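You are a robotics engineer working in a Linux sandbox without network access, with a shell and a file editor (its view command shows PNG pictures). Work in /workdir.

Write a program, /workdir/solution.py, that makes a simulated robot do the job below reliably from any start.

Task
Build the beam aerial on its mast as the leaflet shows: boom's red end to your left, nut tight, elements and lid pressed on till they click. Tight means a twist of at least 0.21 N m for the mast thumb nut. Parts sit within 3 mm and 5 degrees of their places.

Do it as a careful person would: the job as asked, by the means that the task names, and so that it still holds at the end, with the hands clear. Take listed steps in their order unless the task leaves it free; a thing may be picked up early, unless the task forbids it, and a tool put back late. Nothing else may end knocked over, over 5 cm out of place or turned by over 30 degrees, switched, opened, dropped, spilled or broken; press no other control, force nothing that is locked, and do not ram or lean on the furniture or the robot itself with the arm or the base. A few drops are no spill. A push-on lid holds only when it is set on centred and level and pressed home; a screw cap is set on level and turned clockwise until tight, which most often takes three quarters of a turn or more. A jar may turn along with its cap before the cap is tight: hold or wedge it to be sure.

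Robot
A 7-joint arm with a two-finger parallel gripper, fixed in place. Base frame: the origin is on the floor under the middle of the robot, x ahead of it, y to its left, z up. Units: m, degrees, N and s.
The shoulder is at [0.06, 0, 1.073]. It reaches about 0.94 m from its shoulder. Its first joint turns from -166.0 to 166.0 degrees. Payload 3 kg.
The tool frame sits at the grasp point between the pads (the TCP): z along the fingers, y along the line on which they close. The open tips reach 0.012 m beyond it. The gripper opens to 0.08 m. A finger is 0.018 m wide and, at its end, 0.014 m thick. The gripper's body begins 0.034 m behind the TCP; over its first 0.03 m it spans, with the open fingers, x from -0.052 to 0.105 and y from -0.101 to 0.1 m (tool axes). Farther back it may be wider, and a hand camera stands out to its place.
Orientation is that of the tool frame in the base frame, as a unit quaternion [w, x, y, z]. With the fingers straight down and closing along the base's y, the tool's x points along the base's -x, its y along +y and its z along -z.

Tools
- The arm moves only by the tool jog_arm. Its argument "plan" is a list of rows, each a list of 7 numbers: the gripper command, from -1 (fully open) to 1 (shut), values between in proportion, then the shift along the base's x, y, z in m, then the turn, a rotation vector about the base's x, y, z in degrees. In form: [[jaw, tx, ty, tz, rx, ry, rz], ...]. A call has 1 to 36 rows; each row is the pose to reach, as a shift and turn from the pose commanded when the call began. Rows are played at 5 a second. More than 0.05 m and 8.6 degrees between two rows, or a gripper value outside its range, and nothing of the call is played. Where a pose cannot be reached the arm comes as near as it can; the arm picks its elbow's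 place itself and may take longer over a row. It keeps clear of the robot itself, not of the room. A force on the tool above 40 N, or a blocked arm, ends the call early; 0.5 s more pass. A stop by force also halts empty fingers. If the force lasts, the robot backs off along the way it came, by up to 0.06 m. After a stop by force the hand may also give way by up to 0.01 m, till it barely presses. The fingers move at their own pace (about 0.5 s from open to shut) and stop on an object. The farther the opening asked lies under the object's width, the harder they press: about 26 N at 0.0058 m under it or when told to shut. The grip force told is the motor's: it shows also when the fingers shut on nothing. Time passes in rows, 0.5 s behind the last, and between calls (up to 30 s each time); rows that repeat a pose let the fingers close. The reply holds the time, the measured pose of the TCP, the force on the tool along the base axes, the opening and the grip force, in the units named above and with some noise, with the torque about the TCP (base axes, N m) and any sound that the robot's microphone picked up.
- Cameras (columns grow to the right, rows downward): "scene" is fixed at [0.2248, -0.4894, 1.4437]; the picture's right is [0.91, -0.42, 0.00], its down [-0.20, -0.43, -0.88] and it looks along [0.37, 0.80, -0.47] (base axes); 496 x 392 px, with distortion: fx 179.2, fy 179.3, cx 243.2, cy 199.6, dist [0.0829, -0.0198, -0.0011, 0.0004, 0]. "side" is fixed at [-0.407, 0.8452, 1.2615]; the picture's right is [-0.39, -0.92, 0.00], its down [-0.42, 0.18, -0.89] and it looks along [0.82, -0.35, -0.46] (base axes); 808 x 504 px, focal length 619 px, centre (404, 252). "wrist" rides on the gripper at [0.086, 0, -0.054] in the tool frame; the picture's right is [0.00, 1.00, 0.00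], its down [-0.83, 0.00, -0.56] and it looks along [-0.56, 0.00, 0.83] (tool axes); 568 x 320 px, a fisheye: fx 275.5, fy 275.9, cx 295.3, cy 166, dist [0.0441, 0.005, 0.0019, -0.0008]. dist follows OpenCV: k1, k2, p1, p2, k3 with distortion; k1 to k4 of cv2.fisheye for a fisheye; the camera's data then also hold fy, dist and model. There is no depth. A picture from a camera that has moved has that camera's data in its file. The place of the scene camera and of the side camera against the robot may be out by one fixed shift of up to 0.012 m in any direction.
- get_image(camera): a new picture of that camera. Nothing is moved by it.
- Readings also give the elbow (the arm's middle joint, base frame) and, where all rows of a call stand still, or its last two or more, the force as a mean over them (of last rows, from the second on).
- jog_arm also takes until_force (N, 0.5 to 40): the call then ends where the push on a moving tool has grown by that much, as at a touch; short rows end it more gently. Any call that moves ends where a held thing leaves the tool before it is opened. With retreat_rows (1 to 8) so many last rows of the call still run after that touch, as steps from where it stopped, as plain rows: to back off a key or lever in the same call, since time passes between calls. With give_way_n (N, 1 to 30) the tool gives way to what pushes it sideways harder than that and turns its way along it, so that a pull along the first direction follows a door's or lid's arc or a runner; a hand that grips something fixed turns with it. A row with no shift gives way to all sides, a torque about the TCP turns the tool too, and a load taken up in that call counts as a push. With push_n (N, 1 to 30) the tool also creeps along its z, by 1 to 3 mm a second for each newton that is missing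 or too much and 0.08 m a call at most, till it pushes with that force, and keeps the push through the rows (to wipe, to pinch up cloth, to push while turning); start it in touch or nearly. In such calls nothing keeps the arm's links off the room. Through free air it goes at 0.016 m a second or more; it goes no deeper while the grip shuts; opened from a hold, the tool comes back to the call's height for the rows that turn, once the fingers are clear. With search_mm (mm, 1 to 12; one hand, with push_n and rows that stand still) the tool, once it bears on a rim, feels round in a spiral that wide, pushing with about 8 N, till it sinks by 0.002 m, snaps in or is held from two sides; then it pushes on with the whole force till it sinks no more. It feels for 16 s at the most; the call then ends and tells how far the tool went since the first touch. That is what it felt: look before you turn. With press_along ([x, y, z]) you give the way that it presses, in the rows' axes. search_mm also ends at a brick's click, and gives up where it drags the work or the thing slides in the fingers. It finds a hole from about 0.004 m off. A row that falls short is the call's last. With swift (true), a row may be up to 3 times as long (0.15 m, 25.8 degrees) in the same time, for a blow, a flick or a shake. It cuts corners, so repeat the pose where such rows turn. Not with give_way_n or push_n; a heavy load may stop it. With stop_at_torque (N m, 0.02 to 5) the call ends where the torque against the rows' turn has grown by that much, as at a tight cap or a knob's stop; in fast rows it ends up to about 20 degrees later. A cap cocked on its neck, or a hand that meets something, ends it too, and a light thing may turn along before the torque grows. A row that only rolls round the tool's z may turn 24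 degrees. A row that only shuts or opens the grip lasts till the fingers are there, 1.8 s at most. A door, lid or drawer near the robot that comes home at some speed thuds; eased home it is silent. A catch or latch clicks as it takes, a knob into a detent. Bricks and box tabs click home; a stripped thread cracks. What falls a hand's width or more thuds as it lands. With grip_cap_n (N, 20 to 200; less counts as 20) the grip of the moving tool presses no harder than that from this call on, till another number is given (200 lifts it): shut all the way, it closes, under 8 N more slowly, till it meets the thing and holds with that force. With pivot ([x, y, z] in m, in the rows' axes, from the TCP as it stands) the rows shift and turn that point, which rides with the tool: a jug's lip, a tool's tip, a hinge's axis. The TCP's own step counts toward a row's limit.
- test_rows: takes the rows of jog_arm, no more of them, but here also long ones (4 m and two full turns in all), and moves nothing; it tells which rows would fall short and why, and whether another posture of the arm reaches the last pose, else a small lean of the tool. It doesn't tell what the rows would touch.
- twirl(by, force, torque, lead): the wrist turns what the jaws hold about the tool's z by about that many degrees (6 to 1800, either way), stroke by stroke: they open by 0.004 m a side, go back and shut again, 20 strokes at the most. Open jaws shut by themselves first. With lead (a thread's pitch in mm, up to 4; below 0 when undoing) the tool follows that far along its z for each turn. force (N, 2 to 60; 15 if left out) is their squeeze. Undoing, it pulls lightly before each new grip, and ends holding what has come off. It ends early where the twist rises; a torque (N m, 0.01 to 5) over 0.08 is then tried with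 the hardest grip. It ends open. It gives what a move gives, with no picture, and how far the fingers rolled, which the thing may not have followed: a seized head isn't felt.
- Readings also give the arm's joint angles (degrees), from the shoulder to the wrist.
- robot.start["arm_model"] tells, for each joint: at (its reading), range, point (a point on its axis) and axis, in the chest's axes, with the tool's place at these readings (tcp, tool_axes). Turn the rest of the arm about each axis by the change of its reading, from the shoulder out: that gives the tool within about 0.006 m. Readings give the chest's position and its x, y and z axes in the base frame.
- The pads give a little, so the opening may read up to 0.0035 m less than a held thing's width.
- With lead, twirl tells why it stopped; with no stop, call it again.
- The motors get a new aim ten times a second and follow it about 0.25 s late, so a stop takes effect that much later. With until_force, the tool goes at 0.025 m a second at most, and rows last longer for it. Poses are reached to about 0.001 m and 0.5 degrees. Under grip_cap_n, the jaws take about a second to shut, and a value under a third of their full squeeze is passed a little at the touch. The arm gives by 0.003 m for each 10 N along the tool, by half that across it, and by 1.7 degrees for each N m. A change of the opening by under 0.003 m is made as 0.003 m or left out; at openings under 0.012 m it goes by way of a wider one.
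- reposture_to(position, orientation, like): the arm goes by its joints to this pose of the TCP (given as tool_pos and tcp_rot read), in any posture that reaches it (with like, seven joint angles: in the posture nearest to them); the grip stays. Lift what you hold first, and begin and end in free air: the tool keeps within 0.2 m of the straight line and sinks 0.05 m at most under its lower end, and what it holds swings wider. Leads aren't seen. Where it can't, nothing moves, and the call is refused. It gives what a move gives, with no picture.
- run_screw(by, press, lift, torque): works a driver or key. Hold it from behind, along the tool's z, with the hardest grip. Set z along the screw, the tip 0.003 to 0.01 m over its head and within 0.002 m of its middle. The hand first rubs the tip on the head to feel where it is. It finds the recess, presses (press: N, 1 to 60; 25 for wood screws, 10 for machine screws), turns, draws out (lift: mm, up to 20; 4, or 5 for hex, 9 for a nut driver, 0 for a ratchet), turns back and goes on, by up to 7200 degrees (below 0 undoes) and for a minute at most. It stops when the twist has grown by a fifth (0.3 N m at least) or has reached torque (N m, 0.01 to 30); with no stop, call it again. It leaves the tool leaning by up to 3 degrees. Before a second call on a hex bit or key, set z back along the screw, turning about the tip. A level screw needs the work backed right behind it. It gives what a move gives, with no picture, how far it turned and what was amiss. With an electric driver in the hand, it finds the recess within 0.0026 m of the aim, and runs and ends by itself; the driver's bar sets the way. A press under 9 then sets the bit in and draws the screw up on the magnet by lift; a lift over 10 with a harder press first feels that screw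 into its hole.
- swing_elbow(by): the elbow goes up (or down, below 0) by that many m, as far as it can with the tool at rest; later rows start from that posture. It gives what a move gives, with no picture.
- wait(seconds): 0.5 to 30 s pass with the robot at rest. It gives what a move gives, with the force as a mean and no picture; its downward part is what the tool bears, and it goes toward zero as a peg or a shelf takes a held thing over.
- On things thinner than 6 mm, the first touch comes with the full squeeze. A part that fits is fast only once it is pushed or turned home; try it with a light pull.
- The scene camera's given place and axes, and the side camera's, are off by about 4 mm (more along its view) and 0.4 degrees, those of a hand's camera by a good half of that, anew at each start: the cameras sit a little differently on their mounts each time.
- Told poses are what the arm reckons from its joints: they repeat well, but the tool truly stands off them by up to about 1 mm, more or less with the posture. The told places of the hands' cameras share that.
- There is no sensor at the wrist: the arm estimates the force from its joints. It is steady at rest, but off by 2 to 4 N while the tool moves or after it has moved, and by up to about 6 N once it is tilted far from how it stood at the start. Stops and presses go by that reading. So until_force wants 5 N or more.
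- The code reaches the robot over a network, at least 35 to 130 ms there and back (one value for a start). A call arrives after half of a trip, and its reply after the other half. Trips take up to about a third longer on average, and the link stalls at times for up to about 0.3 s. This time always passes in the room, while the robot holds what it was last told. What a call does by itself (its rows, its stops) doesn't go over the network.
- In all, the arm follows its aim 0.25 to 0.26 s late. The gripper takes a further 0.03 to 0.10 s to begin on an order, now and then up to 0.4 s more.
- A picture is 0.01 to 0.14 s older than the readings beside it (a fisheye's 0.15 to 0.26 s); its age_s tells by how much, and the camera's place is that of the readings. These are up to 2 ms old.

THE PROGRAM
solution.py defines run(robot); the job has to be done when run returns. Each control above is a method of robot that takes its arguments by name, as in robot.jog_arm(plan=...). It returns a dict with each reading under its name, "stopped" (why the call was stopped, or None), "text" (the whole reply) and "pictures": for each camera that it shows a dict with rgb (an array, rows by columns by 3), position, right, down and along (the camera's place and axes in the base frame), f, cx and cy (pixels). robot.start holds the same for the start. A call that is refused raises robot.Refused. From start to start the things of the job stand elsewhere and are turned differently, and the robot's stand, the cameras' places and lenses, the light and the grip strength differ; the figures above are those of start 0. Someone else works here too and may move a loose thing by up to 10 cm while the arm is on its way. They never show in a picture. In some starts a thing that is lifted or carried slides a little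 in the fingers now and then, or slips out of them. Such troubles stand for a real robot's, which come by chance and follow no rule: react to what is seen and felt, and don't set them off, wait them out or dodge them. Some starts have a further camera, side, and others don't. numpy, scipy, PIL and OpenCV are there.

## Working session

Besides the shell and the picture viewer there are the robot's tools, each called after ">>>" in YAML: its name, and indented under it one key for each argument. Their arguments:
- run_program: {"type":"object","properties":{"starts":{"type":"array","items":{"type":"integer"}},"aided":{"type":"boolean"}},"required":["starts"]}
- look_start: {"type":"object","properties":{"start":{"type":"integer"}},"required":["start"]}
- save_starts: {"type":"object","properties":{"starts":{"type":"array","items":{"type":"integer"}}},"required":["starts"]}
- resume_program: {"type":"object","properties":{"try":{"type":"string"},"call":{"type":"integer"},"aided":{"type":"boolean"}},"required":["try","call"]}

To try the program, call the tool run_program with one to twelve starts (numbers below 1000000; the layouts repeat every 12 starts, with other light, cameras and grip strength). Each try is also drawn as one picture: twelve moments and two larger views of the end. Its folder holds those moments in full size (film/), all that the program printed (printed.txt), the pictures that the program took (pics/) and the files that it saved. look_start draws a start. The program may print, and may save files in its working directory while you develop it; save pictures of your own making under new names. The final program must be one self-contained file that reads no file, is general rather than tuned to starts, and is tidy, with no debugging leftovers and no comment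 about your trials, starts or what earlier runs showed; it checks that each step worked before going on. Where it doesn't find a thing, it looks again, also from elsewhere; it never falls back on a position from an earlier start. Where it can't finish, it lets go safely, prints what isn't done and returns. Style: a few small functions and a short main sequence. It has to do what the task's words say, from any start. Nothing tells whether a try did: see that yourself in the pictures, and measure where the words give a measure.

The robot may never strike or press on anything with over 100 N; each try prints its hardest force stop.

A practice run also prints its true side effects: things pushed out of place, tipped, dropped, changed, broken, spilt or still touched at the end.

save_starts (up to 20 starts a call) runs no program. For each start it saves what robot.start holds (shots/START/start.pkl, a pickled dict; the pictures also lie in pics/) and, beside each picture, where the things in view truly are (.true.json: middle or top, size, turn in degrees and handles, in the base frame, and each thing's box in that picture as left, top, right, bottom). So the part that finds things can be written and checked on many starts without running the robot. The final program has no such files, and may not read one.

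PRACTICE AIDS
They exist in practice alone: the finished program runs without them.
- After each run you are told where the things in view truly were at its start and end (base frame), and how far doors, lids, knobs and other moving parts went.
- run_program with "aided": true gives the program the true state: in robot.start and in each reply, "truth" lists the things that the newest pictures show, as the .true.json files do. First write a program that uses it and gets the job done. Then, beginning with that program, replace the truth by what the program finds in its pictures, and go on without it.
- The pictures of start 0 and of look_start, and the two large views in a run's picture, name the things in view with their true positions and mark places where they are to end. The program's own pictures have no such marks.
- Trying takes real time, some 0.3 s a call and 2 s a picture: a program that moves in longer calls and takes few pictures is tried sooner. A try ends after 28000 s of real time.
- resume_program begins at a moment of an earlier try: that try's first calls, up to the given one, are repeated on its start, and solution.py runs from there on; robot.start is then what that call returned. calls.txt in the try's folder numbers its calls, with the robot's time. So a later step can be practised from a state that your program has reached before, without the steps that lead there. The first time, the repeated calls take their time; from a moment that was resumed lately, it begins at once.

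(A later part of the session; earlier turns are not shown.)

View /workdir/v/wrist.png

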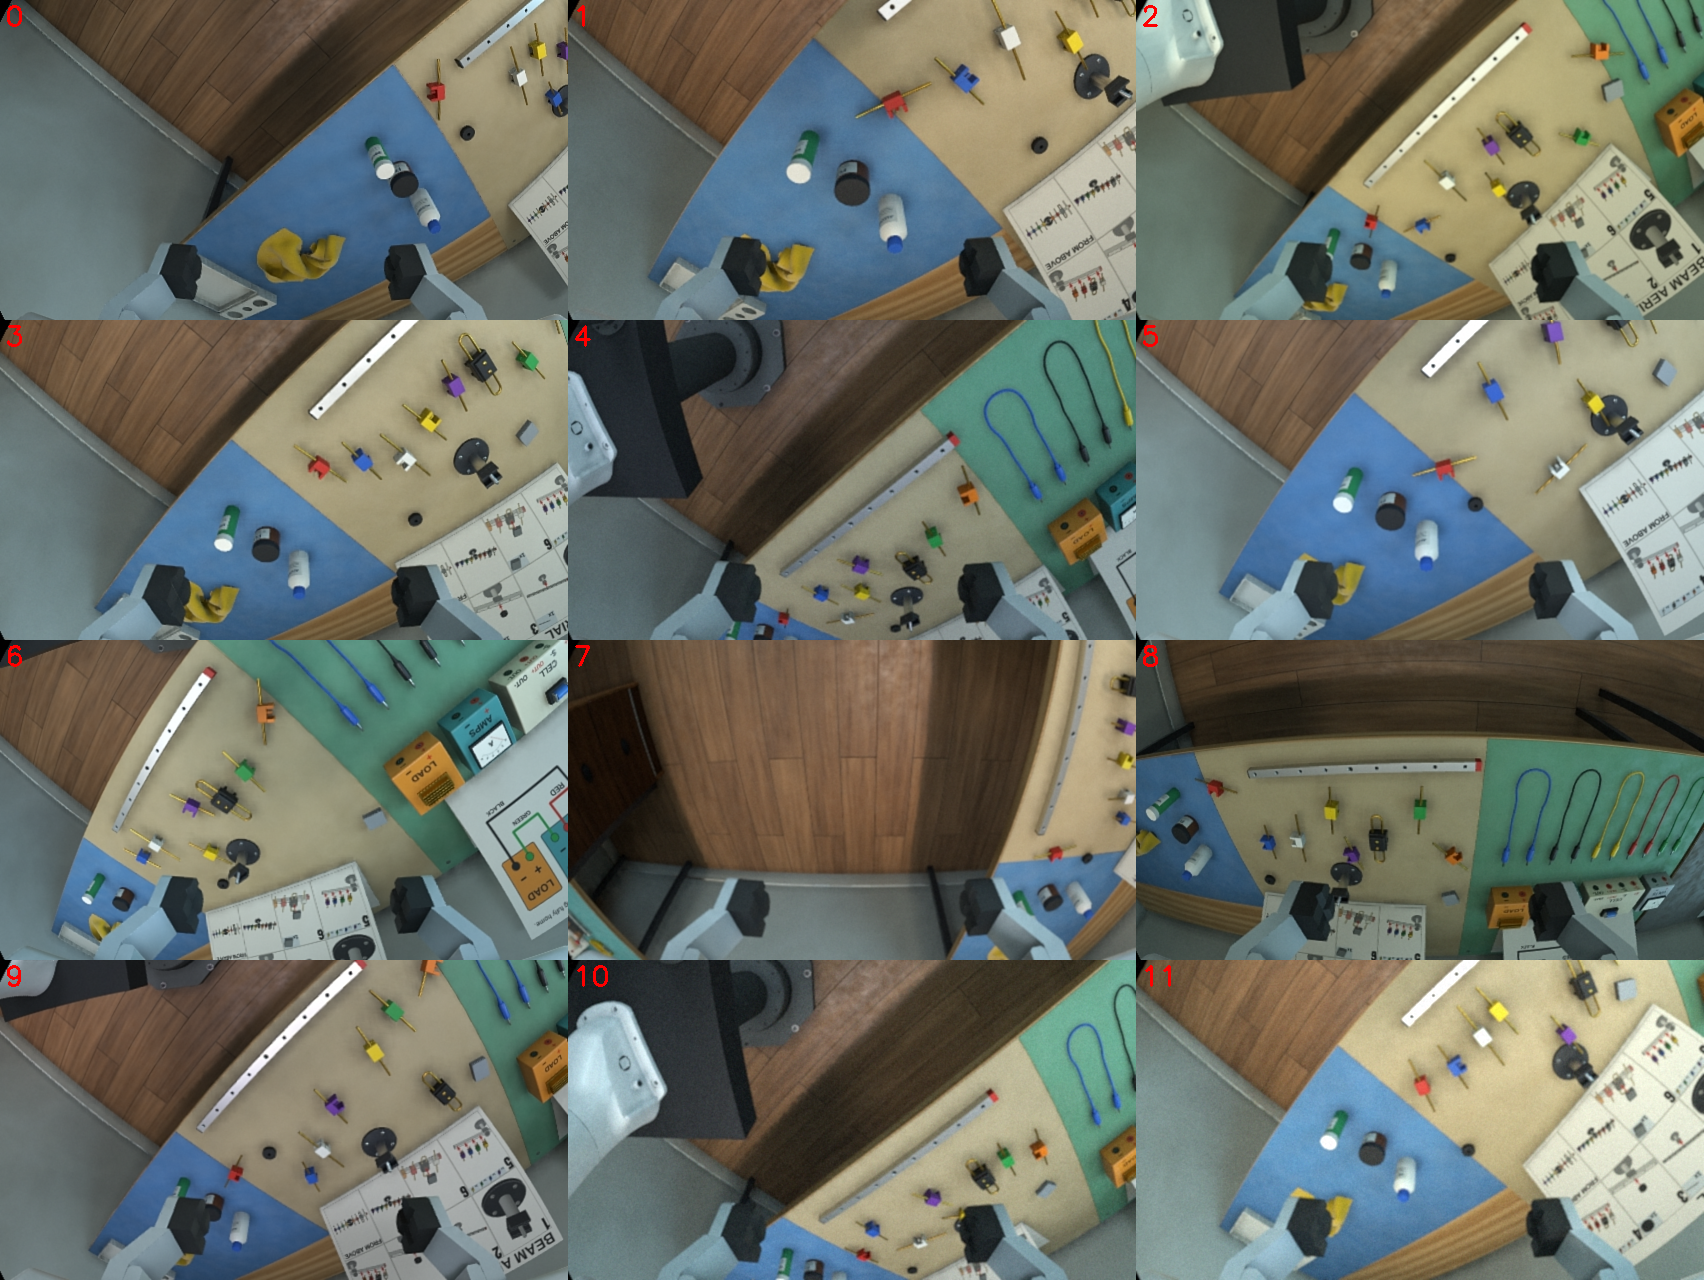

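>>> look_start:
  start: 10

```text
t: 0.0
tool_pos: [-0.0125, 0.4102, 1.032]
tcp_rot: [-0.001, -0.001, 1.0, 0.0]
wrist_force: [0.0, 0.0, 0.0]
wrist_torque: [0.0, 0.0, 0.0]
width: 0.0799
finger_force: 0.1
joint angles: [60.9, -25.3, 37.9, 145.5, 18.4, 56.3, 85.5]
elbow: [-0.0209, -0.0419, 1.3871]
chest position: [-0.0003, -0.0, 1.0731]
chest axes: [[1.0, 0.0, 0.0], [0.0, 1.0, 0.0], [0.0, 0.0, 1.0]]
pictures: runs/002_start10/pics/000_scene.png, runs/002_start10/pics/000_wrist.png, runs/002_start10/pics/000_side.png
```

View /workdir/runs/002_start10/pics/000_side.png

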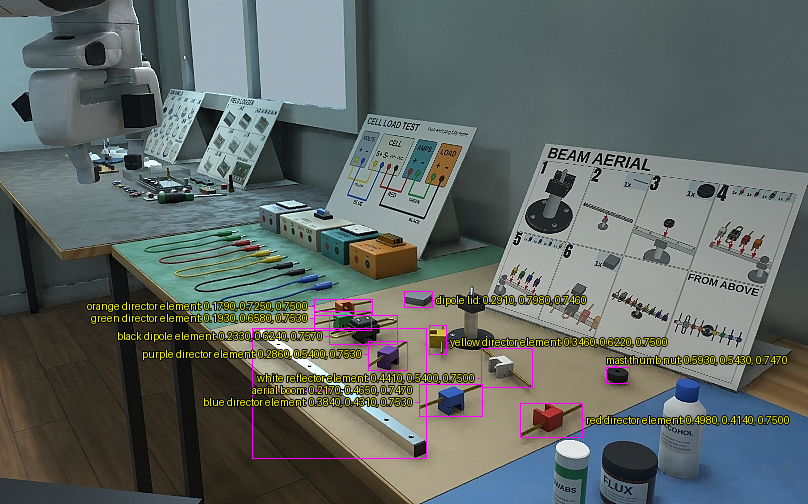

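```bash
cd /workdir; python3 -c "
import pickle, cv2, numpy as np
s=pickle.load(open('shots/10/start.pkl','rb'))
im=s['pictures']['side']['rgb'][:,:,::-1]
cv2.imwrite('v/a.png',cv2.resize(im[130:470,400:808],None,fx=3.5,fy=3.5,interpolation=cv2.INTER_CUBIC))
"; ls -R runs
```

```text
runs:
002_start10

runs/002_start10:
pics

runs/002_start10/pics:
000_scene.json
000_scene.png
000_side.json
000_side.png
000_wrist.json
000_wrist.png
```

View /workdir/v/a.png

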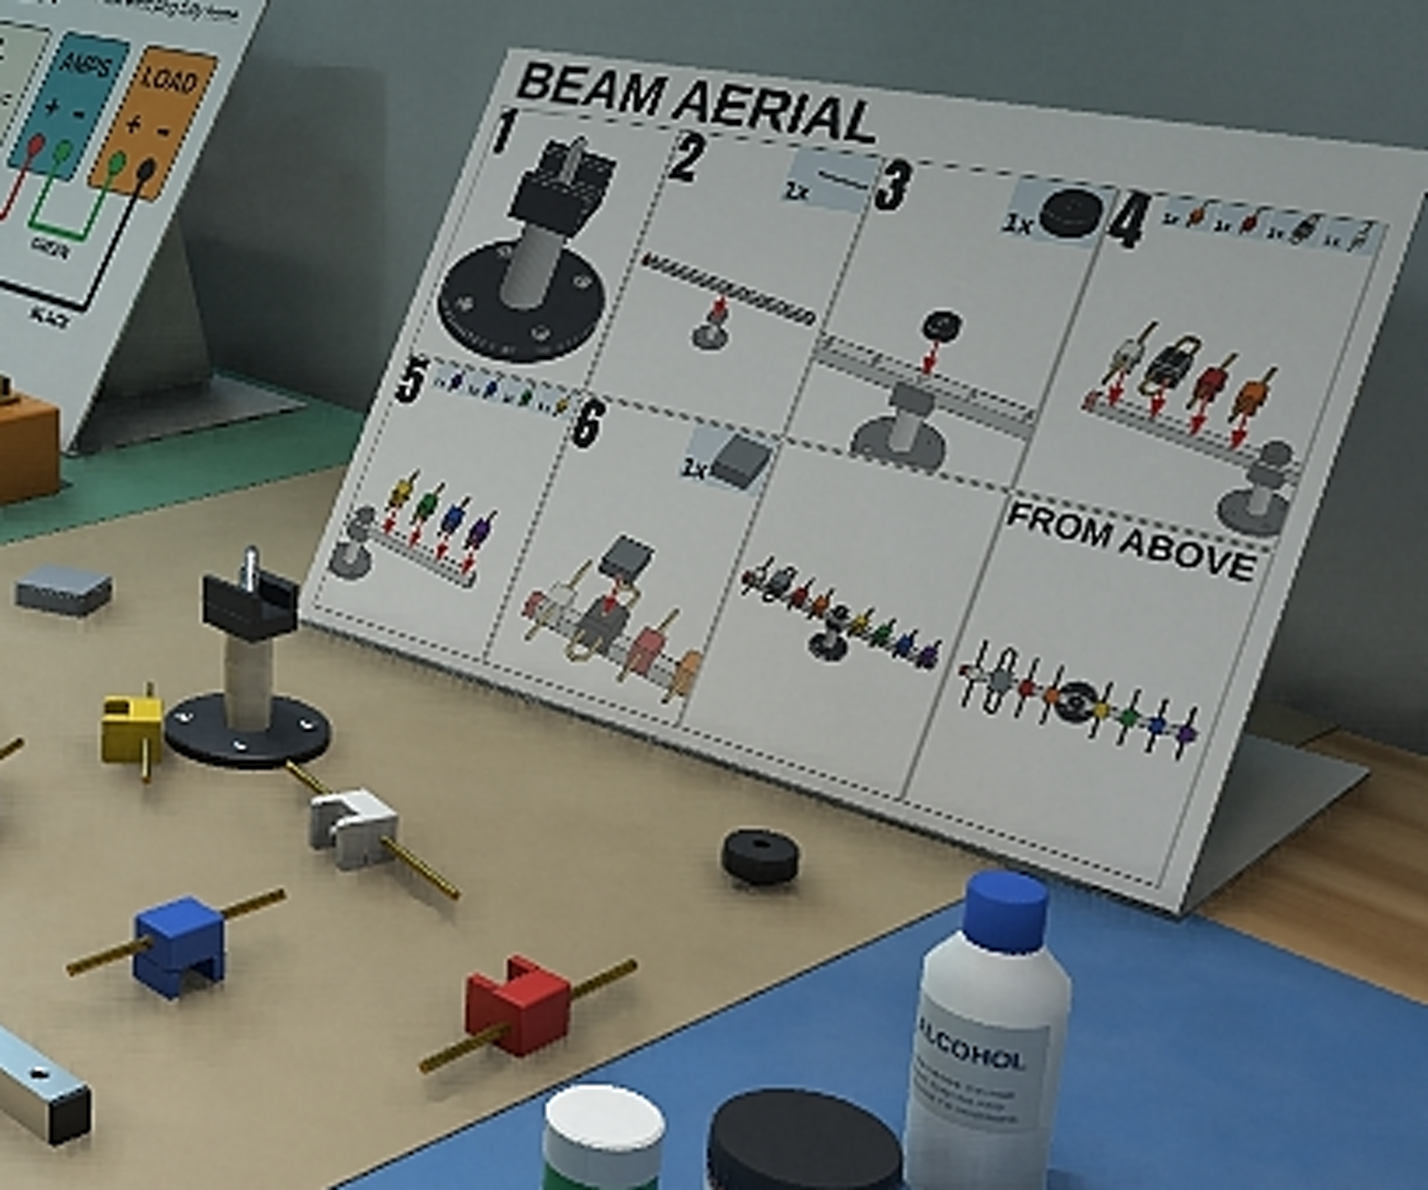

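```bash
mkdir -p /workdir/src; cd /workdir
cat > solution.py <<'E'
import numpy as np, pickle, time, os
from scipy.spatial.transform import Rotation as Rot
def qR(q): return Rot.from_quat([q[1],q[2],q[3],q[0]]).as_matrix()
def Rz(a): return Rot.from_euler('z',a,degrees=True).as_matrix()
def Ry(a): return Rot.from_euler('y',a,degrees=True).as_matrix()
DOWN=np.diag([-1.,1,-1])
def tool(yaw,tilt=0): return Rz(yaw)@DOWN@Ry(tilt)
class A:
    def __init__(s,robot):
        s.r=robot; s.last=robot.start; s.jaw=-1; s.log=[]
    def pose(s): return np.array(s.last['tool_pos']),qR(s.last['tcp_rot'])
    def go(s,p,R,**k):
        p0,R0=s.pose(); d=np.array(p)-p0; w=Rot.from_matrix(R@R0.T).as_rotvec(degrees=True)
        n=int(max(1,np.ceil(np.linalg.norm(d)/.04),np.ceil(np.linalg.norm(w)/8)))
        t=time.time()
        s.last=s.r.jog_arm(plan=[[s.jaw,*(d*i/n),*(w*i/n)] for i in range(1,n+1)],**k)
        p1,R1=s.pose()
        print('go',n,round(time.time()-t,2),s.last['t'],np.round((p1-p)*1e3,1),np.round(Rot.from_matrix(R1@R.T).as_rotvec(degrees=True),2),s.last['stopped'],list(s.last.get('pictures',{})),s.last['joint angles'])
    def pic(s,name,cam='wrist'):
        t=time.time()
        r=s.r.get_image(camera=cam)
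        print('pic',name,round(time.time()-t,2))
        s.log.append((name,cam,r,s.last))
        return r
def run(robot):
    print(os.getcwd(), os.cpu_count())
    a=A(robot)
    T={t['name'].split()[0]:t for t in robot.start['truth']['things']} if isinstance(robot.start['truth'],dict) else {t['name'].split()[0]:t for t in robot.start['truth']}
    def view(name,target,yaw,dist,tilt):
        R=tool(yaw,tilt)
        along=R@np.array([-.5616,0,.8274])
        cam=np.array(target)-along*dist
        p=cam-R@np.array([.086,0,-.054])
        a.go(p,R); robot.wait(seconds=0.5); return a.pic(name)
    c=np.array(T['aerial']['centre']); u=np.array([.707,-.707,0]); v=np.array([.707,.707,0])
    r=view('over',c+.12*v,45,.42,-20)
    print(a.last['text']); print(r['text']); print(r.keys())
    view('over2',c+.12*v,45,.35,20)
    view('leaf1',c+.36*v-.1*u+[0,0,.13],45,.22,20)
    view('leaf2',c+.36*v+.1*u+[0,0,.13],45,.22,20)
    a.go(np.r_[(c+.1*v)[:2],1.0],tool(45))
    for n in ('orange','dipole','green','black','red','mast'):
        p=np.array(T[n]['centre'])
        a.go(np.r_[p[:2],.92],tool(45))
        view(n,p,45,.17 if n in('green','black','dipole','mast') else .13,0)
        a.go(np.r_[p[:2],.92],tool(45))
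    for yaw in (45,135,-45):
        a.go(np.r_[(c-.15*u-.03*v)[:2],.86],tool(yaw))
        a.pic('hand%d'%yaw,'side'); a.pic('handw%d'%yaw)
    pickle.dump(a.log,open('log.pkl','wb'))
E
python3 -c "
from solution import *
print(tool(45,20)@np.array([.086,0,-.054]), tool(45,0)@np.array([.086,0,-.054]), tool(45,20)@np.array([-.56,0,.83]))"
```

```text
[-0.0440842  -0.0440842   0.08015713] [-0.06081118 -0.06081118  0.054     ] [ 0.17136814  0.17136814 -0.97147616]
```

```bash
cd /workdir; sed -i "s/view('over',c+.12\*v,45,.42,-20)/view('over',c+.12*v,45,.40,10)/; s/view('over2',c+.12\*v,45,.35,20)/view('over2',c+.10*v,45,.35,30)/; s/\[0,0,.13\],45,.22,20)/[0,0,.13],45,.22,-20)/" solution.py
```

```text
(no output)
```

>>> run_program:
  starts: [0]
  aided: true

```text
start 0: the program ran to its end; ended at 61 s after 52 calls; force stops 0; side effects: none; picture: runs/003_start0/film.png
truly, at the start (base frame, m): aerial boom middle [0.25, 0.528, 0.747], turned -45.0 degrees; mast thumb nut middle [0.513, 0.441, 0.747], turned -72.0 degrees; white reflector element middle [0.395, 0.514, 0.753], turned -51.0 degrees; black dipole element middle [0.266, 0.643, 0.757], turned -42.0 degrees; red director element middle [0.441, 0.353, 0.75], turned 104.0 degrees; orange director element middle [0.15, 0.743, 0.75], turned -179.0 degrees; yellow director element middle [0.341, 0.544, 0.753], turned -58.0 degrees; green director element middle [0.305, 0.778, 0.753], turned -53.0 degrees; blue director element middle [0.422, 0.63, 0.753], turned -39.0 degrees; purple director element middle [0.328, 0.619, 0.753], turned -61.0 degrees; dipole lid middle [0.231, 0.841, 0.746], turned -154.0 degrees; swab tube middle [0.544, 0.262, 0.783], turned -35.0 degrees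; flux jar middle [0.605, 0.322, 0.764], turned -35.0 degrees
truly, at the end (base frame, m): aerial boom middle [0.25, 0.528, 0.747], turned -45.0 degrees; mast thumb nut middle [0.513, 0.441, 0.747], turned -72.0 degrees; white reflector element middle [0.395, 0.514, 0.753], turned -51.0 degrees; black dipole element middle [0.266, 0.643, 0.757], turned -42.0 degrees; red director element middle [0.441, 0.353, 0.75], turned 104.0 degrees; orange director element middle [0.15, 0.743, 0.75], turned -179.0 degrees; yellow director element middle [0.341, 0.544, 0.753], turned -58.0 degrees; green director element middle [0.305, 0.778, 0.753], turned -53.0 degrees; blue director element middle [0.422, 0.63, 0.753], turned -39.0 degrees; purple director element middle [0.328, 0.619, 0.753], turned -61.0 degrees; dipole lid middle [0.231, 0.841, 0.746], turned -154.0 degrees; blue test lead middle [0.048, 0.812, 0.743]; blue test plug middle [0.152, 0.879, 0.746], turned -45.0 degrees; blue test plug middle [0.115, 0.915, 0.746], turned -45.0 degrees
.8, -21.0, 44.5, 21.7]
pic leaf2 0.69
go 6 0.92 16.4 [ 0.  -0.7  0.3] [ 0.06  0.15 -0.23] None [] [45.0, 23.5, 24.4, 99.4, -10.8, 59.5, 28.4]
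go 6 0.98 18.9 [ 0.4  0.  -0.1] [0.12 0.3  0.03] None [] [67.2, 47.9, 23.1, 72.4, -18.7, 63.2, 46.8]
go 3 0.62 20.8 [-0.3  0.1  0.5] [ 0.19 -0.17  0.03] None [] [69.5, 60.0, 19.8, 67.7, -21.1, 55.5, 46.9]
pic orange 0.91
go 3 0.47 23.3 [-0.4  0.2  0.1] [-0.21 -0.09  0.13] None [] [68.1, 47.8, 22.2, 72.1, -18.3, 63.7, 46.7]
go 4 0.51 24.6 [-39.2 -47.1   0. ] [-0.11 -0.04  0.13] None [] [75.2, 71.0, 19.0, 28.3, -18.2, 82.2, 39.1]
go 3 0.34 25.4 [-30.9 -40.2  83.1] [-0.11 -0.04  0.03] None [] [75.4, 72.0, 18.6, 27.0, -17.9, 82.4, 38.8]
pic dipole 0.74
go 2 0.35 27.4 [-37.6 -47.1  -4.2] [-0.11 -0.04  0.03] None [] [76.1, 73.6, 18.3, 23.7, -17.7, 83.8, 38.4]
go 3 0.64 28.5 [-65.3   6.8  -2.3] [-0.04  0.11  0.03] None [] [73.9, 70.0, 10.5, 29.5, -9.9, 81.0, 34.1]
go 3 0.45 29.8 [ 0.5 -0.6  0.1] [0.   0.   0.03] None [] [70.1, 77.2, 9.5, 27.6, -9.5, 75.6, 29.6]
pic green 0.67
go 3 0.59 32.6 [ -5.5  -6.  -53.9] [ 0.34 -0.23  0.18] None [] [70.7, 74.1, 7.0, 29.4, -7.1, 76.4, 29.2]
go 4 0.75 34.4 [ 0.4 -0.2 -0.1] [ 0.15 -0.06  0.03] None [] [71.2, 31.3, 1.2, 97.1, -0.8, 51.5, 27.6]
go 2 0.35 35.4 [-0.4  0.2  0.1] [-0.26  0.02 -0.48] None [] [71.3, 37.2, 1.5, 99.7, -1.2, 43.3, 28.9]
pic black 0.7
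go 2 0.36 37.5 [ 0.3 -0.5 -0.2] [0.   0.   0.03] None [] [70.4, 31.3, 2.1, 97.1, -1.4, 51.7, 27.9]
go 9 0.99 40.6 [-0.5  1.  -0.4] [-0.11 -0.04  0.03] None [] [48.0, 8.2, -5.0, 133.0, 1.0, 38.9, -2.9]
go 3 0.6 41.7 [0.4 0.1 1.4] [0.21 0.09 0.18] None [] [49.5, 25.0, -6.0, 130.1, 6.4, 25.1, -7.0]
pic red 0.67
go 3 0.44 44.2 [-0.5 -0.3 -0.9] [ 0.26 -0.02  0.18] None [] [50.3, 8.1, -7.5, 133.3, 1.9, 38.5, -3.8]
go 3 0.66 46.1 [ 0.2 -0.4  0.7] [-0.19  0.17 -0.33] None [] [49.6, 24.6, -5.8, 108.0, 3.2, 47.8, -2.6]
go 3 0.55 47.2 [-0.1 -0.5 -0.8] [-0.12 -0.3   0.18] None [] [50.4, 32.2, -6.3, 111.1, 5.1, 36.9, -4.3]
pic mast 0.68
go 3 0.46 49.7 [0.3 0.2 0.2] [-0.19  0.17  0.18] None [] [50.2, 24.7, -6.5, 107.8, 3.7, 47.9, -3.3]
go 11 0.9 52.4 [-0.2  0.4  0.4] [ 0.13 -0.32 -0.33] None [] [81.5, 28.1, 2.8, 112.8, -2.5, 39.0, 41.1]
pic hand45 0.76
pic handw45 0.76
go 12 1.05 55.5 [ 0.7 -0.3 -0.6] [-0.36  0.03  0.23] None [] [65.8, 29.8, 19.0, 112.2, -14.4, 40.6, -41.7]
pic hand135 0.55
pic handw135 0.99
go 23 1.63 60.8 [-0.4  0.2  0.9] [ 0.04  0.11 -0.03] None [] [38.1, 41.3, 49.8, 110.3, -42.2, 48.7, -204.5]
pic hand-45 0.68
pic handw-45 0.68
```

```bash
cd /workdir; ls runs/003_start0 runs/003_start0/pics | head -70; head -60 runs/003_start0/printed.txt | cut -c1-300; head -5 runs/003_start0/calls.txt | cut -c1-200
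```

```text
runs/003_start0:
calls.txt
film
film.png
log.pkl
pics
printed.txt
solution.py

runs/003_start0/pics:
000_scene.json
000_scene.png
000_side.json
000_side.png
000_wrist.json
000_wrist.png
003_wrist.json
003_wrist.png
007_wrist.json
007_wrist.png
010_wrist.json
010_wrist.png
014_wrist.json
014_wrist.png
021_wrist.json
021_wrist.png
026_wrist.json
026_wrist.png
032_wrist.json
032_wrist.png
038_wrist.json
038_wrist.png
044_wrist.json
044_wrist.png
050_wrist.json
050_wrist.png
054_side.json
054_side.png
055_wrist.json
055_wrist.png
057_side.json
057_side.png
058_wrist.json
058_wrist.png
061_side.json
061_side.png
062_wrist.json
062_wrist.png
/workdir/runs/003_start0 2
go 12 1.02 3.0 [-0.1  0.6 -0.3] [-0.2  -0.03 -0.14] None [] [42.3, 15.7, 28.2, 102.5, -3.4, 72.8, 26.5]
pic over 1.05
t: 3.0
tool_pos: [0.2722, 0.5509, 1.0435]
tcp_rot: [-0.081, -0.38, 0.921, -0.035]
wrist_force: [1.3, 0.2, -1.1]
wrist_torque: [-0.1, -0.04, -0.22]
width: 0.0799
finger_force: 0.0
joint angles: [42.3, 15.7, 28.2, 102.5, -3.4, 72.8, 26.5]
elbow: [0.149, 0.133, 1.358]
joints allow a turn about the tool's z of: [90.0, -270.0]
chest position: [-0.0, -0.0001, 1.0731]
chest axes: [[1.0, 0.0, 0.0], [0.0, 1.0, 0.0], [0.0, 0.0, 1.0]]
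taken
dict_keys(['stopped', 'text', 'taken', 'truth', 'pictures'])
go 3 0.51 5.4 [ 0.9 -0.7  0.8] [ 0.42 -0.1  -0.05] None [] [51.5, 54.0, 24.2, 46.2, -7.1, 109.7, 25.1]
pic over2 0.73
go 7 1.03 9.3 [ 0.1 -0.3 -0.6] [-0.25 -0.19  0.1 ] None [] [63.9, 62.8, 14.8, 39.1, -24.3, 62.1, 31.9]
pic leaf1 0.74
go 5 0.95 12.8 [-0.5  1.  -0.3] [-0.17 -0.02 -0.02] None [] [43.3, 42.8, 16.9, 75.8, -21.0, 44.5, 21.7]
pic leaf2 0.69
go 6 0.92 16.4 [ 0.  -0.7  0.3] [ 0.06  0.15 -0.23] None [] [45.0, 23.5, 24.4, 99.4, -10.8, 59.5, 28.4]
go 6 0.98 18.9 [ 0.4  0.  -0.1] [0.12 0.3  0.03] None [] [67.2, 47.9, 23.1, 72.4, -18.7, 63.2, 46.8]
go 3 0.62 20.8 [-0.3  0.1  0.5] [ 0.19 -0.17  0.03] None [] [69.5, 60.0, 19.8, 67.7, -21.1, 55.5, 46.9]
pic orange 0.91
go 3 0.47 23.3 [-0.4  0.2  0.1] [-0.21 -0.09  0.13] None [] [68.1, 47.8, 22.2, 72.1, -18.3, 63.7, 46.7]
go 4 0.51 24.6 [-39.2 -47.1   0. ] [-0.11 -0.04  0.13] None [] [75.2, 71.0, 19.0, 28.3, -18.2, 82.2, 39.1]
go 3 0.34 25.4 [-30.9 -40.2  83.1] [-0.11 -0.04  0.03] None [] [75.4, 72.0, 18.6, 27.0, -17.9, 82.4, 38.8]
pic dipole 0.74
go 2 0.35 27.4 [-37.6 -47.1  -4.2] [-0.11 -0.04  0.03] None [] [76.1, 73.6, 18.3, 23.7, -17.7, 83.8, 38.4]
go 3 0.64 28.5 [-65.3   6.8  -2.3] [-0.04  0.11  0.03] None [] [73.9, 70.0, 10.5, 29.5, -9.9, 81.0, 34.1]
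go 3 0.45 29.8 [ 0.5 -0.6  0.1] [0.   0.   0.03] None [] [70.1, 77.2, 9.5, 27.6, -9.5, 75.6, 29.6]
pic green 0.67
go 3 0.59 32.6 [ -5.5  -6.  -53.9] [ 0.34 -0.23  0.18] None [] [70.7, 74.1, 7.0, 29.4, -7.1, 76.4, 29.2]
go 4 0.75 34.4 [ 0.4 -0.2 -0.1] [ 0.15 -0.06  0.03] None [] [71.2, 31.3, 1.2, 97.1, -0.8, 51.5, 27.6]
go 2 0.35 35.4 [-0.4  0.2  0.1] [-0.26  0.02 -0.48] None [] [71.3, 37.2, 1.5, 99.7, -1.2, 43.3, 28.9]
pic black 0.7
go 2 0.36 37.5 [ 0.3 -0.5 -0.2] [0.   0.   0.03] None [] [70.4, 31.3, 2.1, 97.1, -1.4, 51.7, 27.9]
go 9 0.99 40.6 [-0.5  1.  -0.4] [-0.11 -0.04  0.03] None [] [48.0, 8.2, -5.0, 133.0, 1.0, 38.9, -2.9]
go 3 0.6 41.7 [0.4 0.1 1.4] [0.21 0.09 0.18] None [] [49.5, 25.0, -6.0, 130.1, 6.4, 25.1, -7.0]
pic red 0.67
go 3 0.44 44.2 [-0.5 -0.3 -0.9] [ 0.26 -0.02  0.18] None [] [50.3, 8.1, -7.5, 133.3, 1.9, 38.5, -3.8]
go 3 0.66 46.1 [ 0.2 -0.4  0.7] [-0.19  0.17 -0.33] None [] [49.6, 24.6, -5.8, 108.0, 3.2, 47.8, -2.6]
go 3 0.55 47.2 [-0.1 -0.5 -0.8] [-0.12 -0.3   0.18] None [] [50.4, 32.2, -6.3, 111.1, 5.1, 36.9, -4.3]
pic mast 0.68
go 3 0.46 49.7 [0.3 0.2 0.2] [-0.19  0.17  0.18] None [] [50.2, 24.7, -6.5, 107.8, 3.7, 47.9, -3.3]
go 11 0.9 52.4 [-0.2  0.4  0.4] [ 0.13 -0.32 -0.33] None [] [81.5, 28.1, 2.8, 112.8, -2.5, 39.0, 41.1]
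pic hand45 0.76
pic handw45 0.76
go 12 1.05 55.5 [ 0.7 -0.3 -0.6] [-0.36  0.03  0.23] None [] [65.8, 29.8, 19.0, 112.2, -14.4, 40.6, -41.7]
pic hand135 0.55
pic handw135 0.99
go 23 1.63 60.8 [-0.4  0.2  0.9] [ 0.04  0.11 -0.03] None [] [38.1, 41.3, 49.8, 110.3, -42.2, 48.7, -204.5]
pic hand-45 0.68
pic handw-45 0.68
1 3.0 s jog_arm
2 4.0 s wait
3 4.1 s get_image
4 5.4 s jog_arm
5 6.4 s wait
```

```bash
cd /workdir; cat > src/sheet.py <<'E'
import sys, cv2, numpy as np
def sheet(ims, out, cols=2, scale=1.0):
    ims=[cv2.imread(i) if isinstance(i,str) else i for i in ims]
    ims=[cv2.resize(i,None,fx=scale,fy=scale,interpolation=cv2.INTER_CUBIC) if scale!=1 else i for i in ims]
    h=max(i.shape[0] for i in ims); w=max(i.shape[1] for i in ims)
    rows=(len(ims)+cols-1)//cols
    S=np.zeros((rows*h,cols*w,3),np.uint8)
    for k,i in enumerate(ims): S[k//cols*h:k//cols*h+i.shape[0],k%cols*w:k%cols*w+i.shape[1]]=i
    cv2.imwrite(out,S)
if __name__=='__main__':
    sheet(sys.argv[4:],sys.argv[1],int(sys.argv[2]),float(sys.argv[3]))
E
P=runs/003_start0/pics; python3 src/sheet.py v/a.png 2 1.5 $P/{003,007,010,014,021,032,038,044}_wrist.png
python3 - <<'E'
import sys; sys.path.insert(0,'src')
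from sheet import *
P='runs/003_start0/pics/'
sheet([cv2.imread(P+n+'_side.png')[130:430,200:600] for n in('054','057','061')],'v/b.png',2,2)
E
```

```text
(no output)
```

View /workdir/v/a.png

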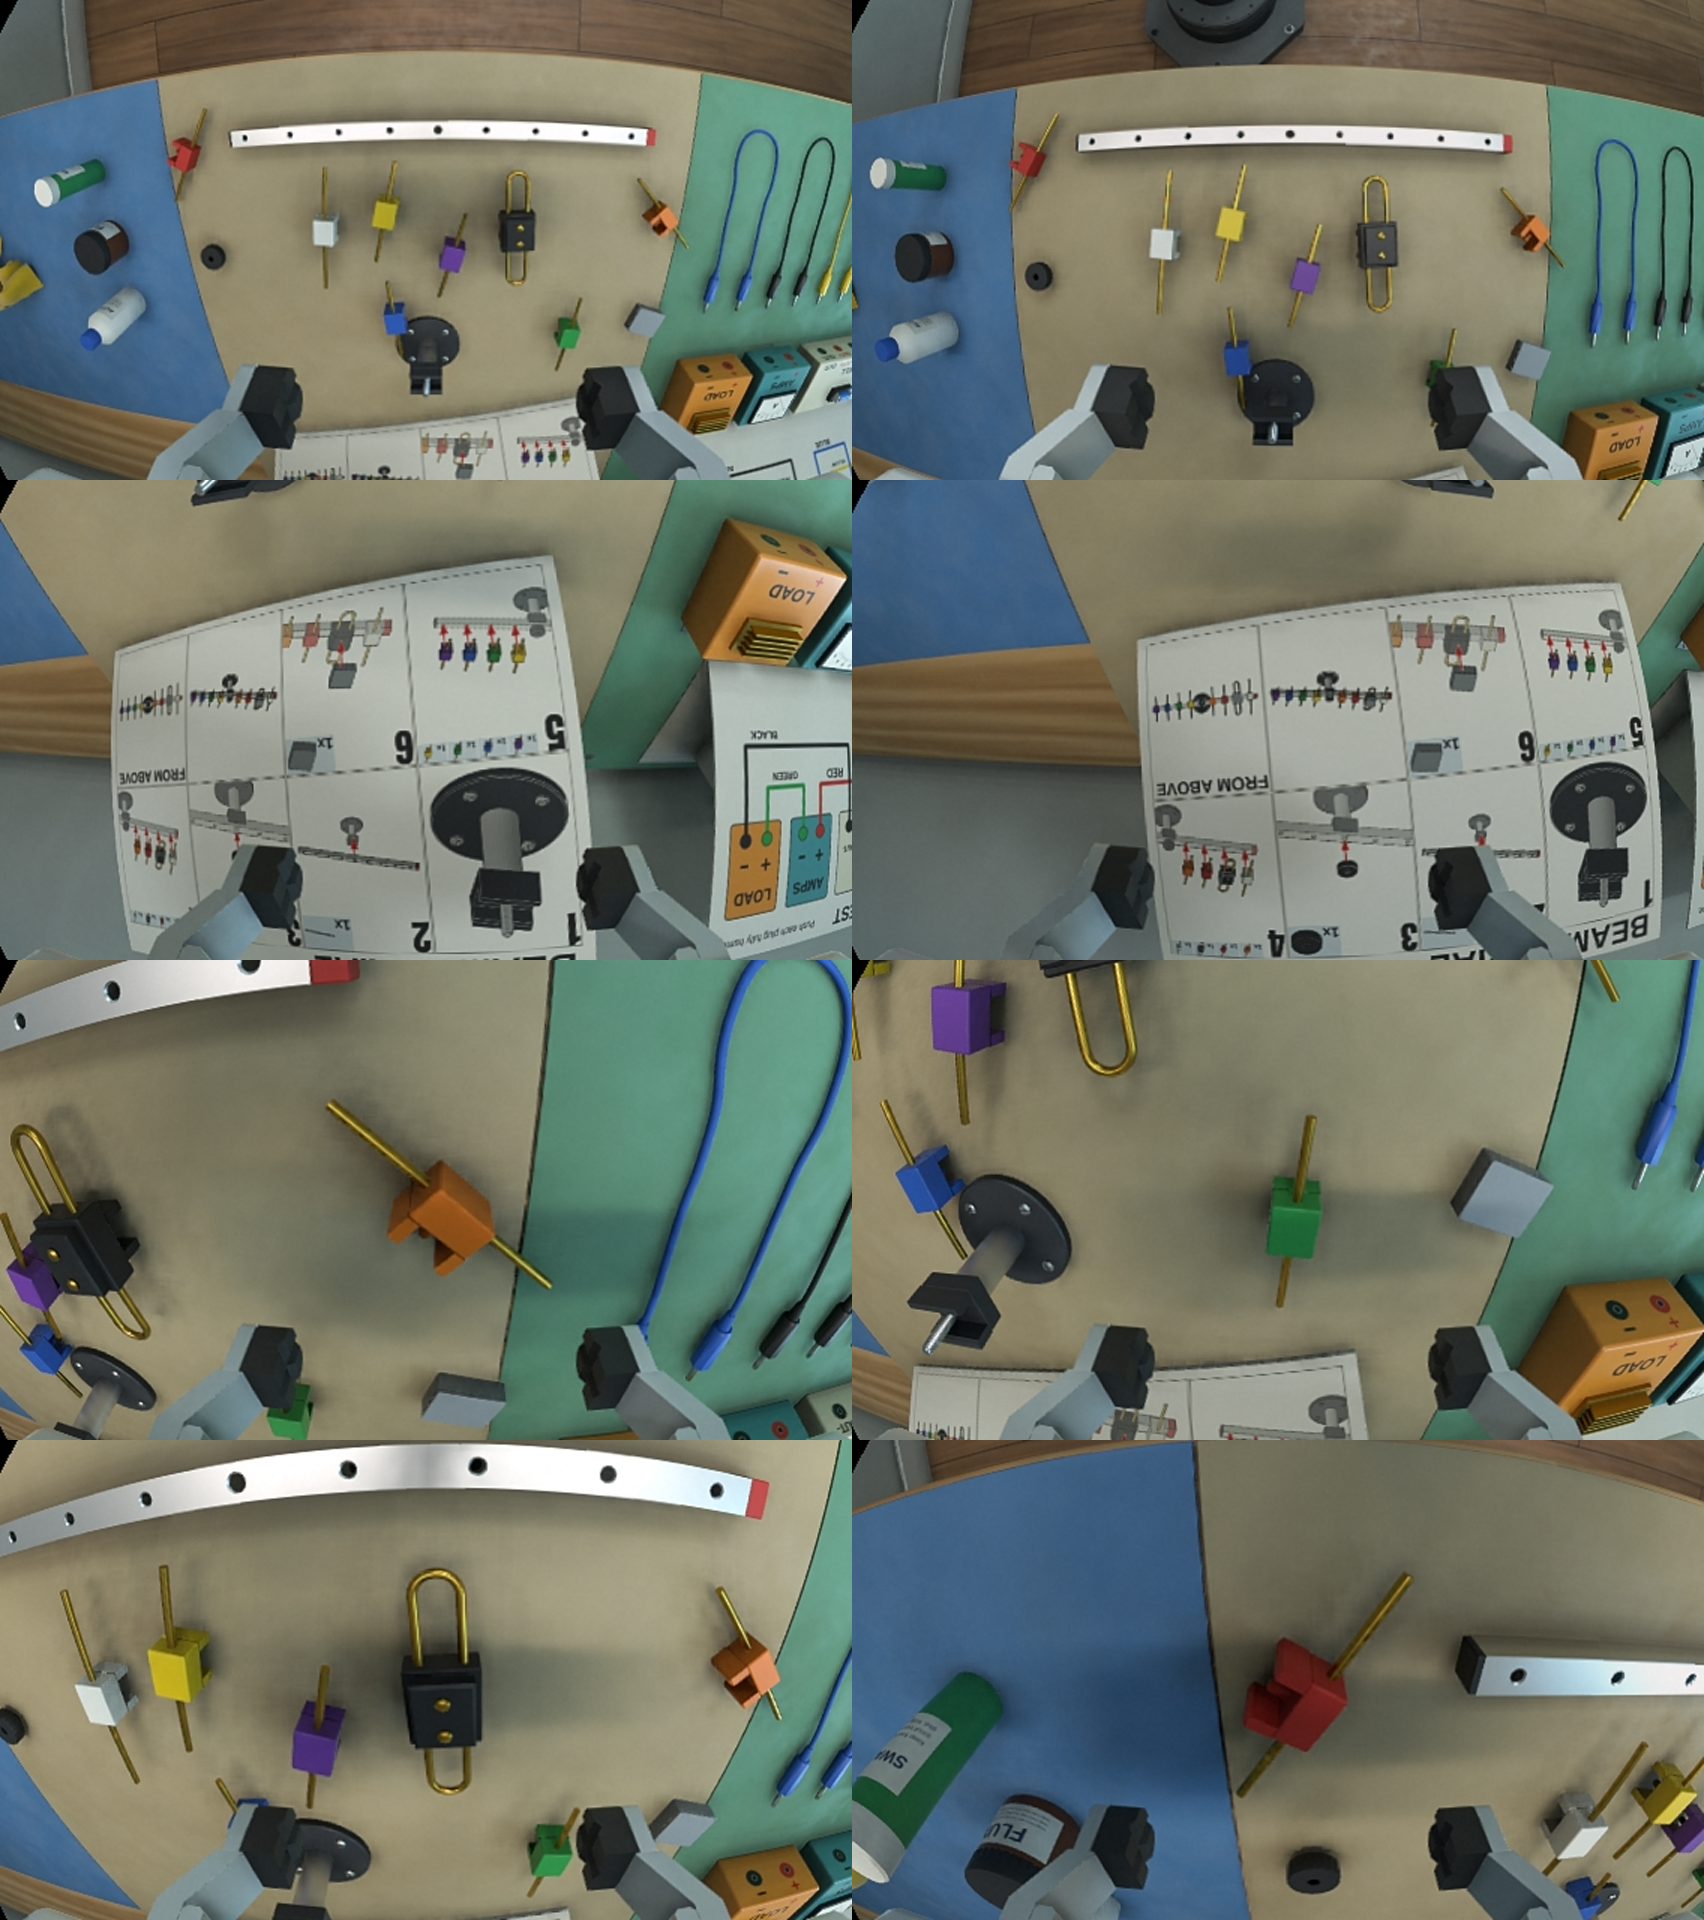

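View /workdir/v/b.png

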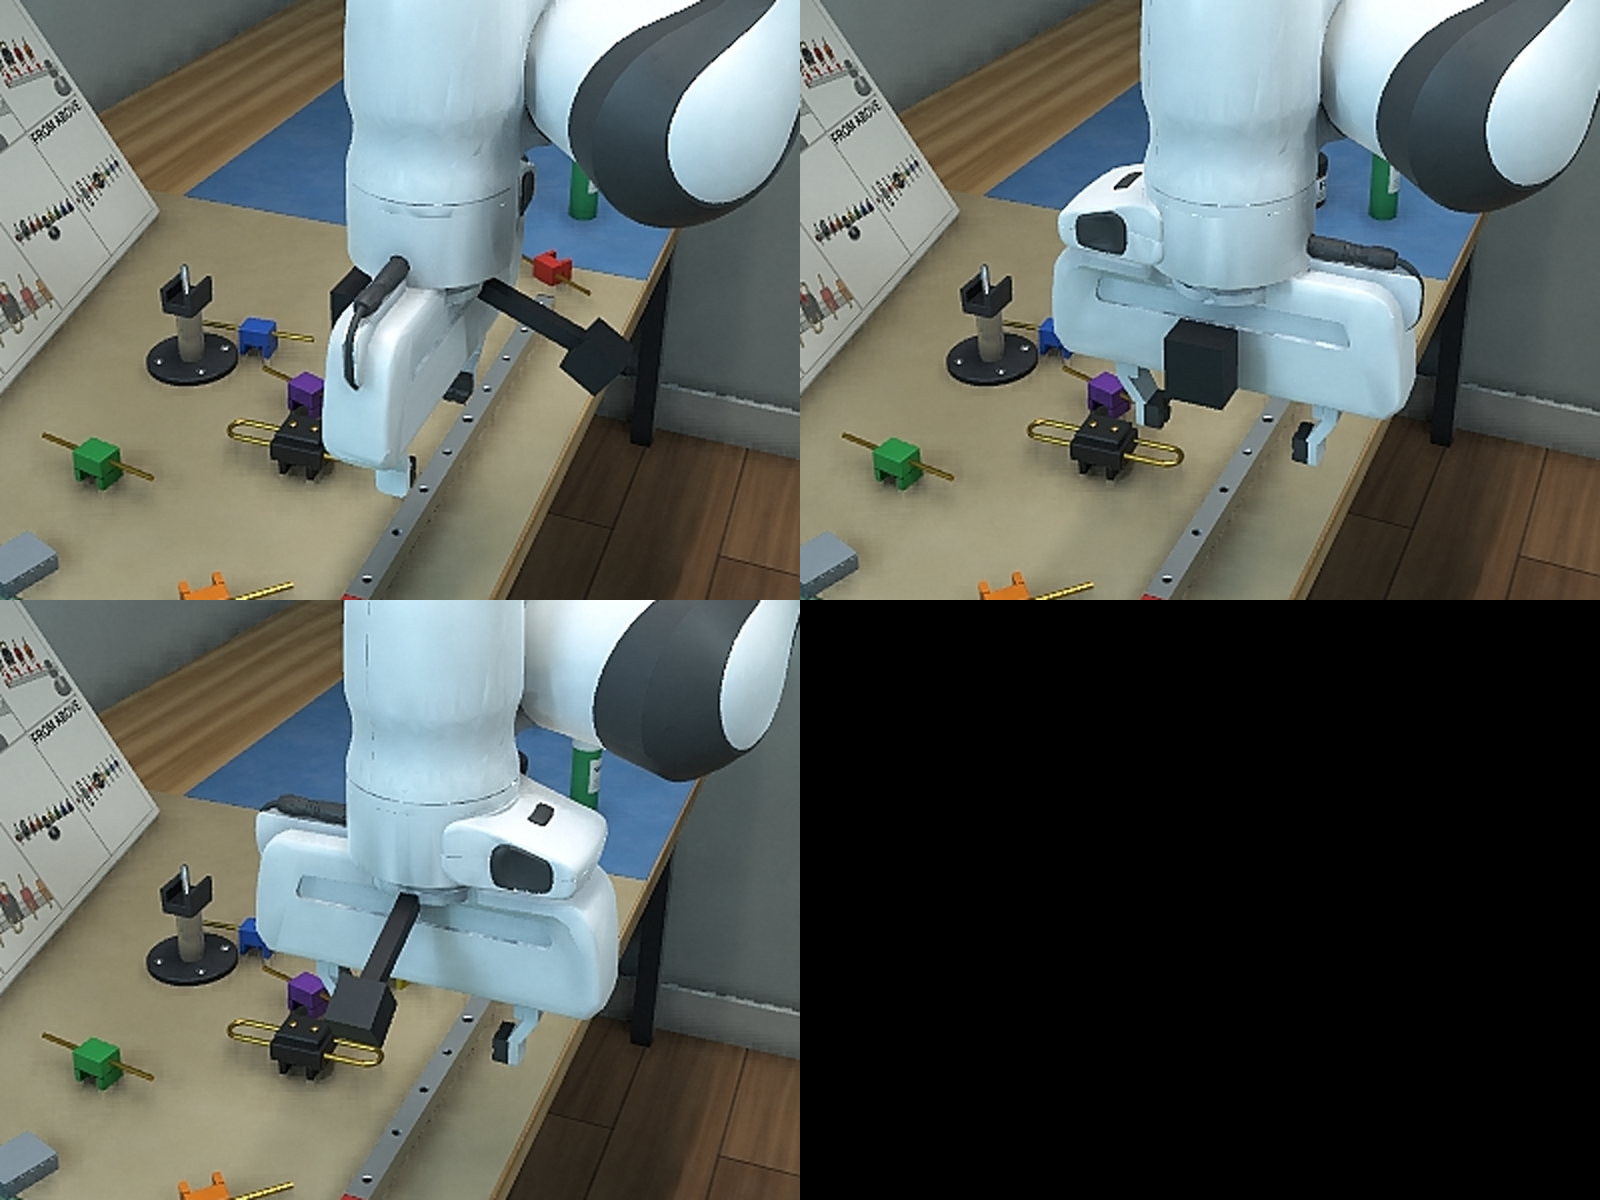

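```bash
cd /workdir; cat > src/geo.py <<'E'
import numpy as np, cv2, pickle, json
from scipy.spatial.transform import Rotation as Rot
from scipy.optimize import least_squares
def qR(q): return Rot.from_quat([q[1],q[2],q[3],q[0]]).as_matrix()
def Rz(a): return Rot.from_euler('z',a,degrees=True).as_matrix()
def Ry(a): return Rot.from_euler('y',a,degrees=True).as_matrix()
def Rx(a): return Rot.from_euler('x',a,degrees=True).as_matrix()
class Cam:
    def __init__(s,p):
        s.p=p; s.pos=np.array(p['position'],float); s.R=np.array([p['right'],p['down'],p['along']],float).T
        s.f=np.array([p['f'],p.get('fy',p['f'])]); s.c=np.array([p['cx'],p['cy']]); s.k=p.get('dist'); s.model=p.get('model'); s.rgb=p.get('rgb')
    def proj(s,P):
        q=(np.asarray(P,float)-s.pos)@s.R
        if s.model=='fisheye':
            r=np.hypot(q[...,0],q[...,1])+1e-12; t=np.arctan2(r,q[...,2]); k=s.k; t2=t*t
            return q[...,:2]*(t*(1+t2*(k[0]+t2*(k[1]+t2*(k[2]+t2*k[3]))))/r)[...,None]*s.f+s.c
        x=q[...,:2]/q[...,2:]
        if s.model=='radial':
            k=s.k; r2=(x*x).sum(-1,keepdims=True); x=x*(1+k[0]*r2+k[1]*r2*r2)
        return x*s.f+s.c
    def ray(s,uv):
        x=(np.asarray(uv,float)-s.c)/s.f
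        if s.model=='fisheye':
            d=np.hypot(x[...,0],x[...,1])+1e-12; t=d.copy(); k=s.k
            for _ in range(8):
                t2=t*t; t=d/(1+t2*(k[0]+t2*(k[1]+t2*(k[2]+t2*k[3]))))
            q=np.concatenate([x*(np.sin(t)/d)[...,None],np.cos(t)[...,None]],-1)
        else:
            q=np.concatenate([x,np.ones(x.shape[:-1]+(1,))],-1); q/=np.linalg.norm(q,axis=-1,keepdims=True)
        return q@s.R.T
    def onz(s,uv,z):
        d=s.ray(uv); return s.pos+d*((z-s.pos[2])/d[...,2])[...,None]
def truth(i):
    d={}
    for c in ('side','scene','wrist'):
        for t in json.load(open(f'/workdir/shots/{i}/pics/000_{c}.true.json'))['things']:
            d[t['name']]=t
    return d
E
python3 - <<'E'
import sys; sys.path.insert(0,'src')
from geo import *; from sheet import sheet
ims=[]
for i in range(12):
    s=pickle.load(open(f'shots/{i}/start.pkl','rb')); T=truth(i)
    b=T['aerial boom']; yaw=45*round(b['yaw']/45)
    R=Rz(yaw); o=np.array(b['centre']); o[2]=0
    c=Cam(s['pictures']['side'])
    U,V=np.meshgrid(np.arange(-.4,.4,.002),np.arange(.45,-.15,-.002))
    P=o+np.stack([U,V,0*U+.74],-1)@R.T
    uv=c.proj(P).astype(np.float32)
    im=cv2.remap(c.rgb[:,:,::-1],uv[...,0],uv[...,1],cv2.INTER_LINEAR)
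    sh=(np.array([.06,0,0])-o)@R
    cv2.circle(im,(int((sh[0]+.4)/.002),int((.45-sh[1])/.002)),400,(0,0,255),1)
    cv2.putText(im,'%d sh %.2f %.2f'%(i,sh[0],sh[1]),(5,20),0,.6,(0,255,255),1)
    ims.append(im)
    print(i,[(n,np.round((np.array(t['centre'])-o)@R,3)[:2].tolist(),t['yaw']-yaw) for n,t in T.items() if not any(k in n for k in ('aerial','mast','element','lid'))][:3])
sheet(ims,'v/a.png',4)
E
```

```text
0 [('swab tube', [0.396, 0.02], 10.0), ('flux jar', [0.397, 0.105], 10.0)]
1 [('swab tube', [0.384, 0.04], 10.0), ('flux jar', [0.384, 0.125], 10.0), ('alcohol bottle', [0.384, 0.21], 10.0)]
2 []
3 [('swab tube', [0.424, 0.044], 10.0), ('flux jar', [0.424, 0.129], 10.0)]Traceback (most recent call last):
  File "<stdin>", line 17, in <module>
KeyError: 'yaw'
```

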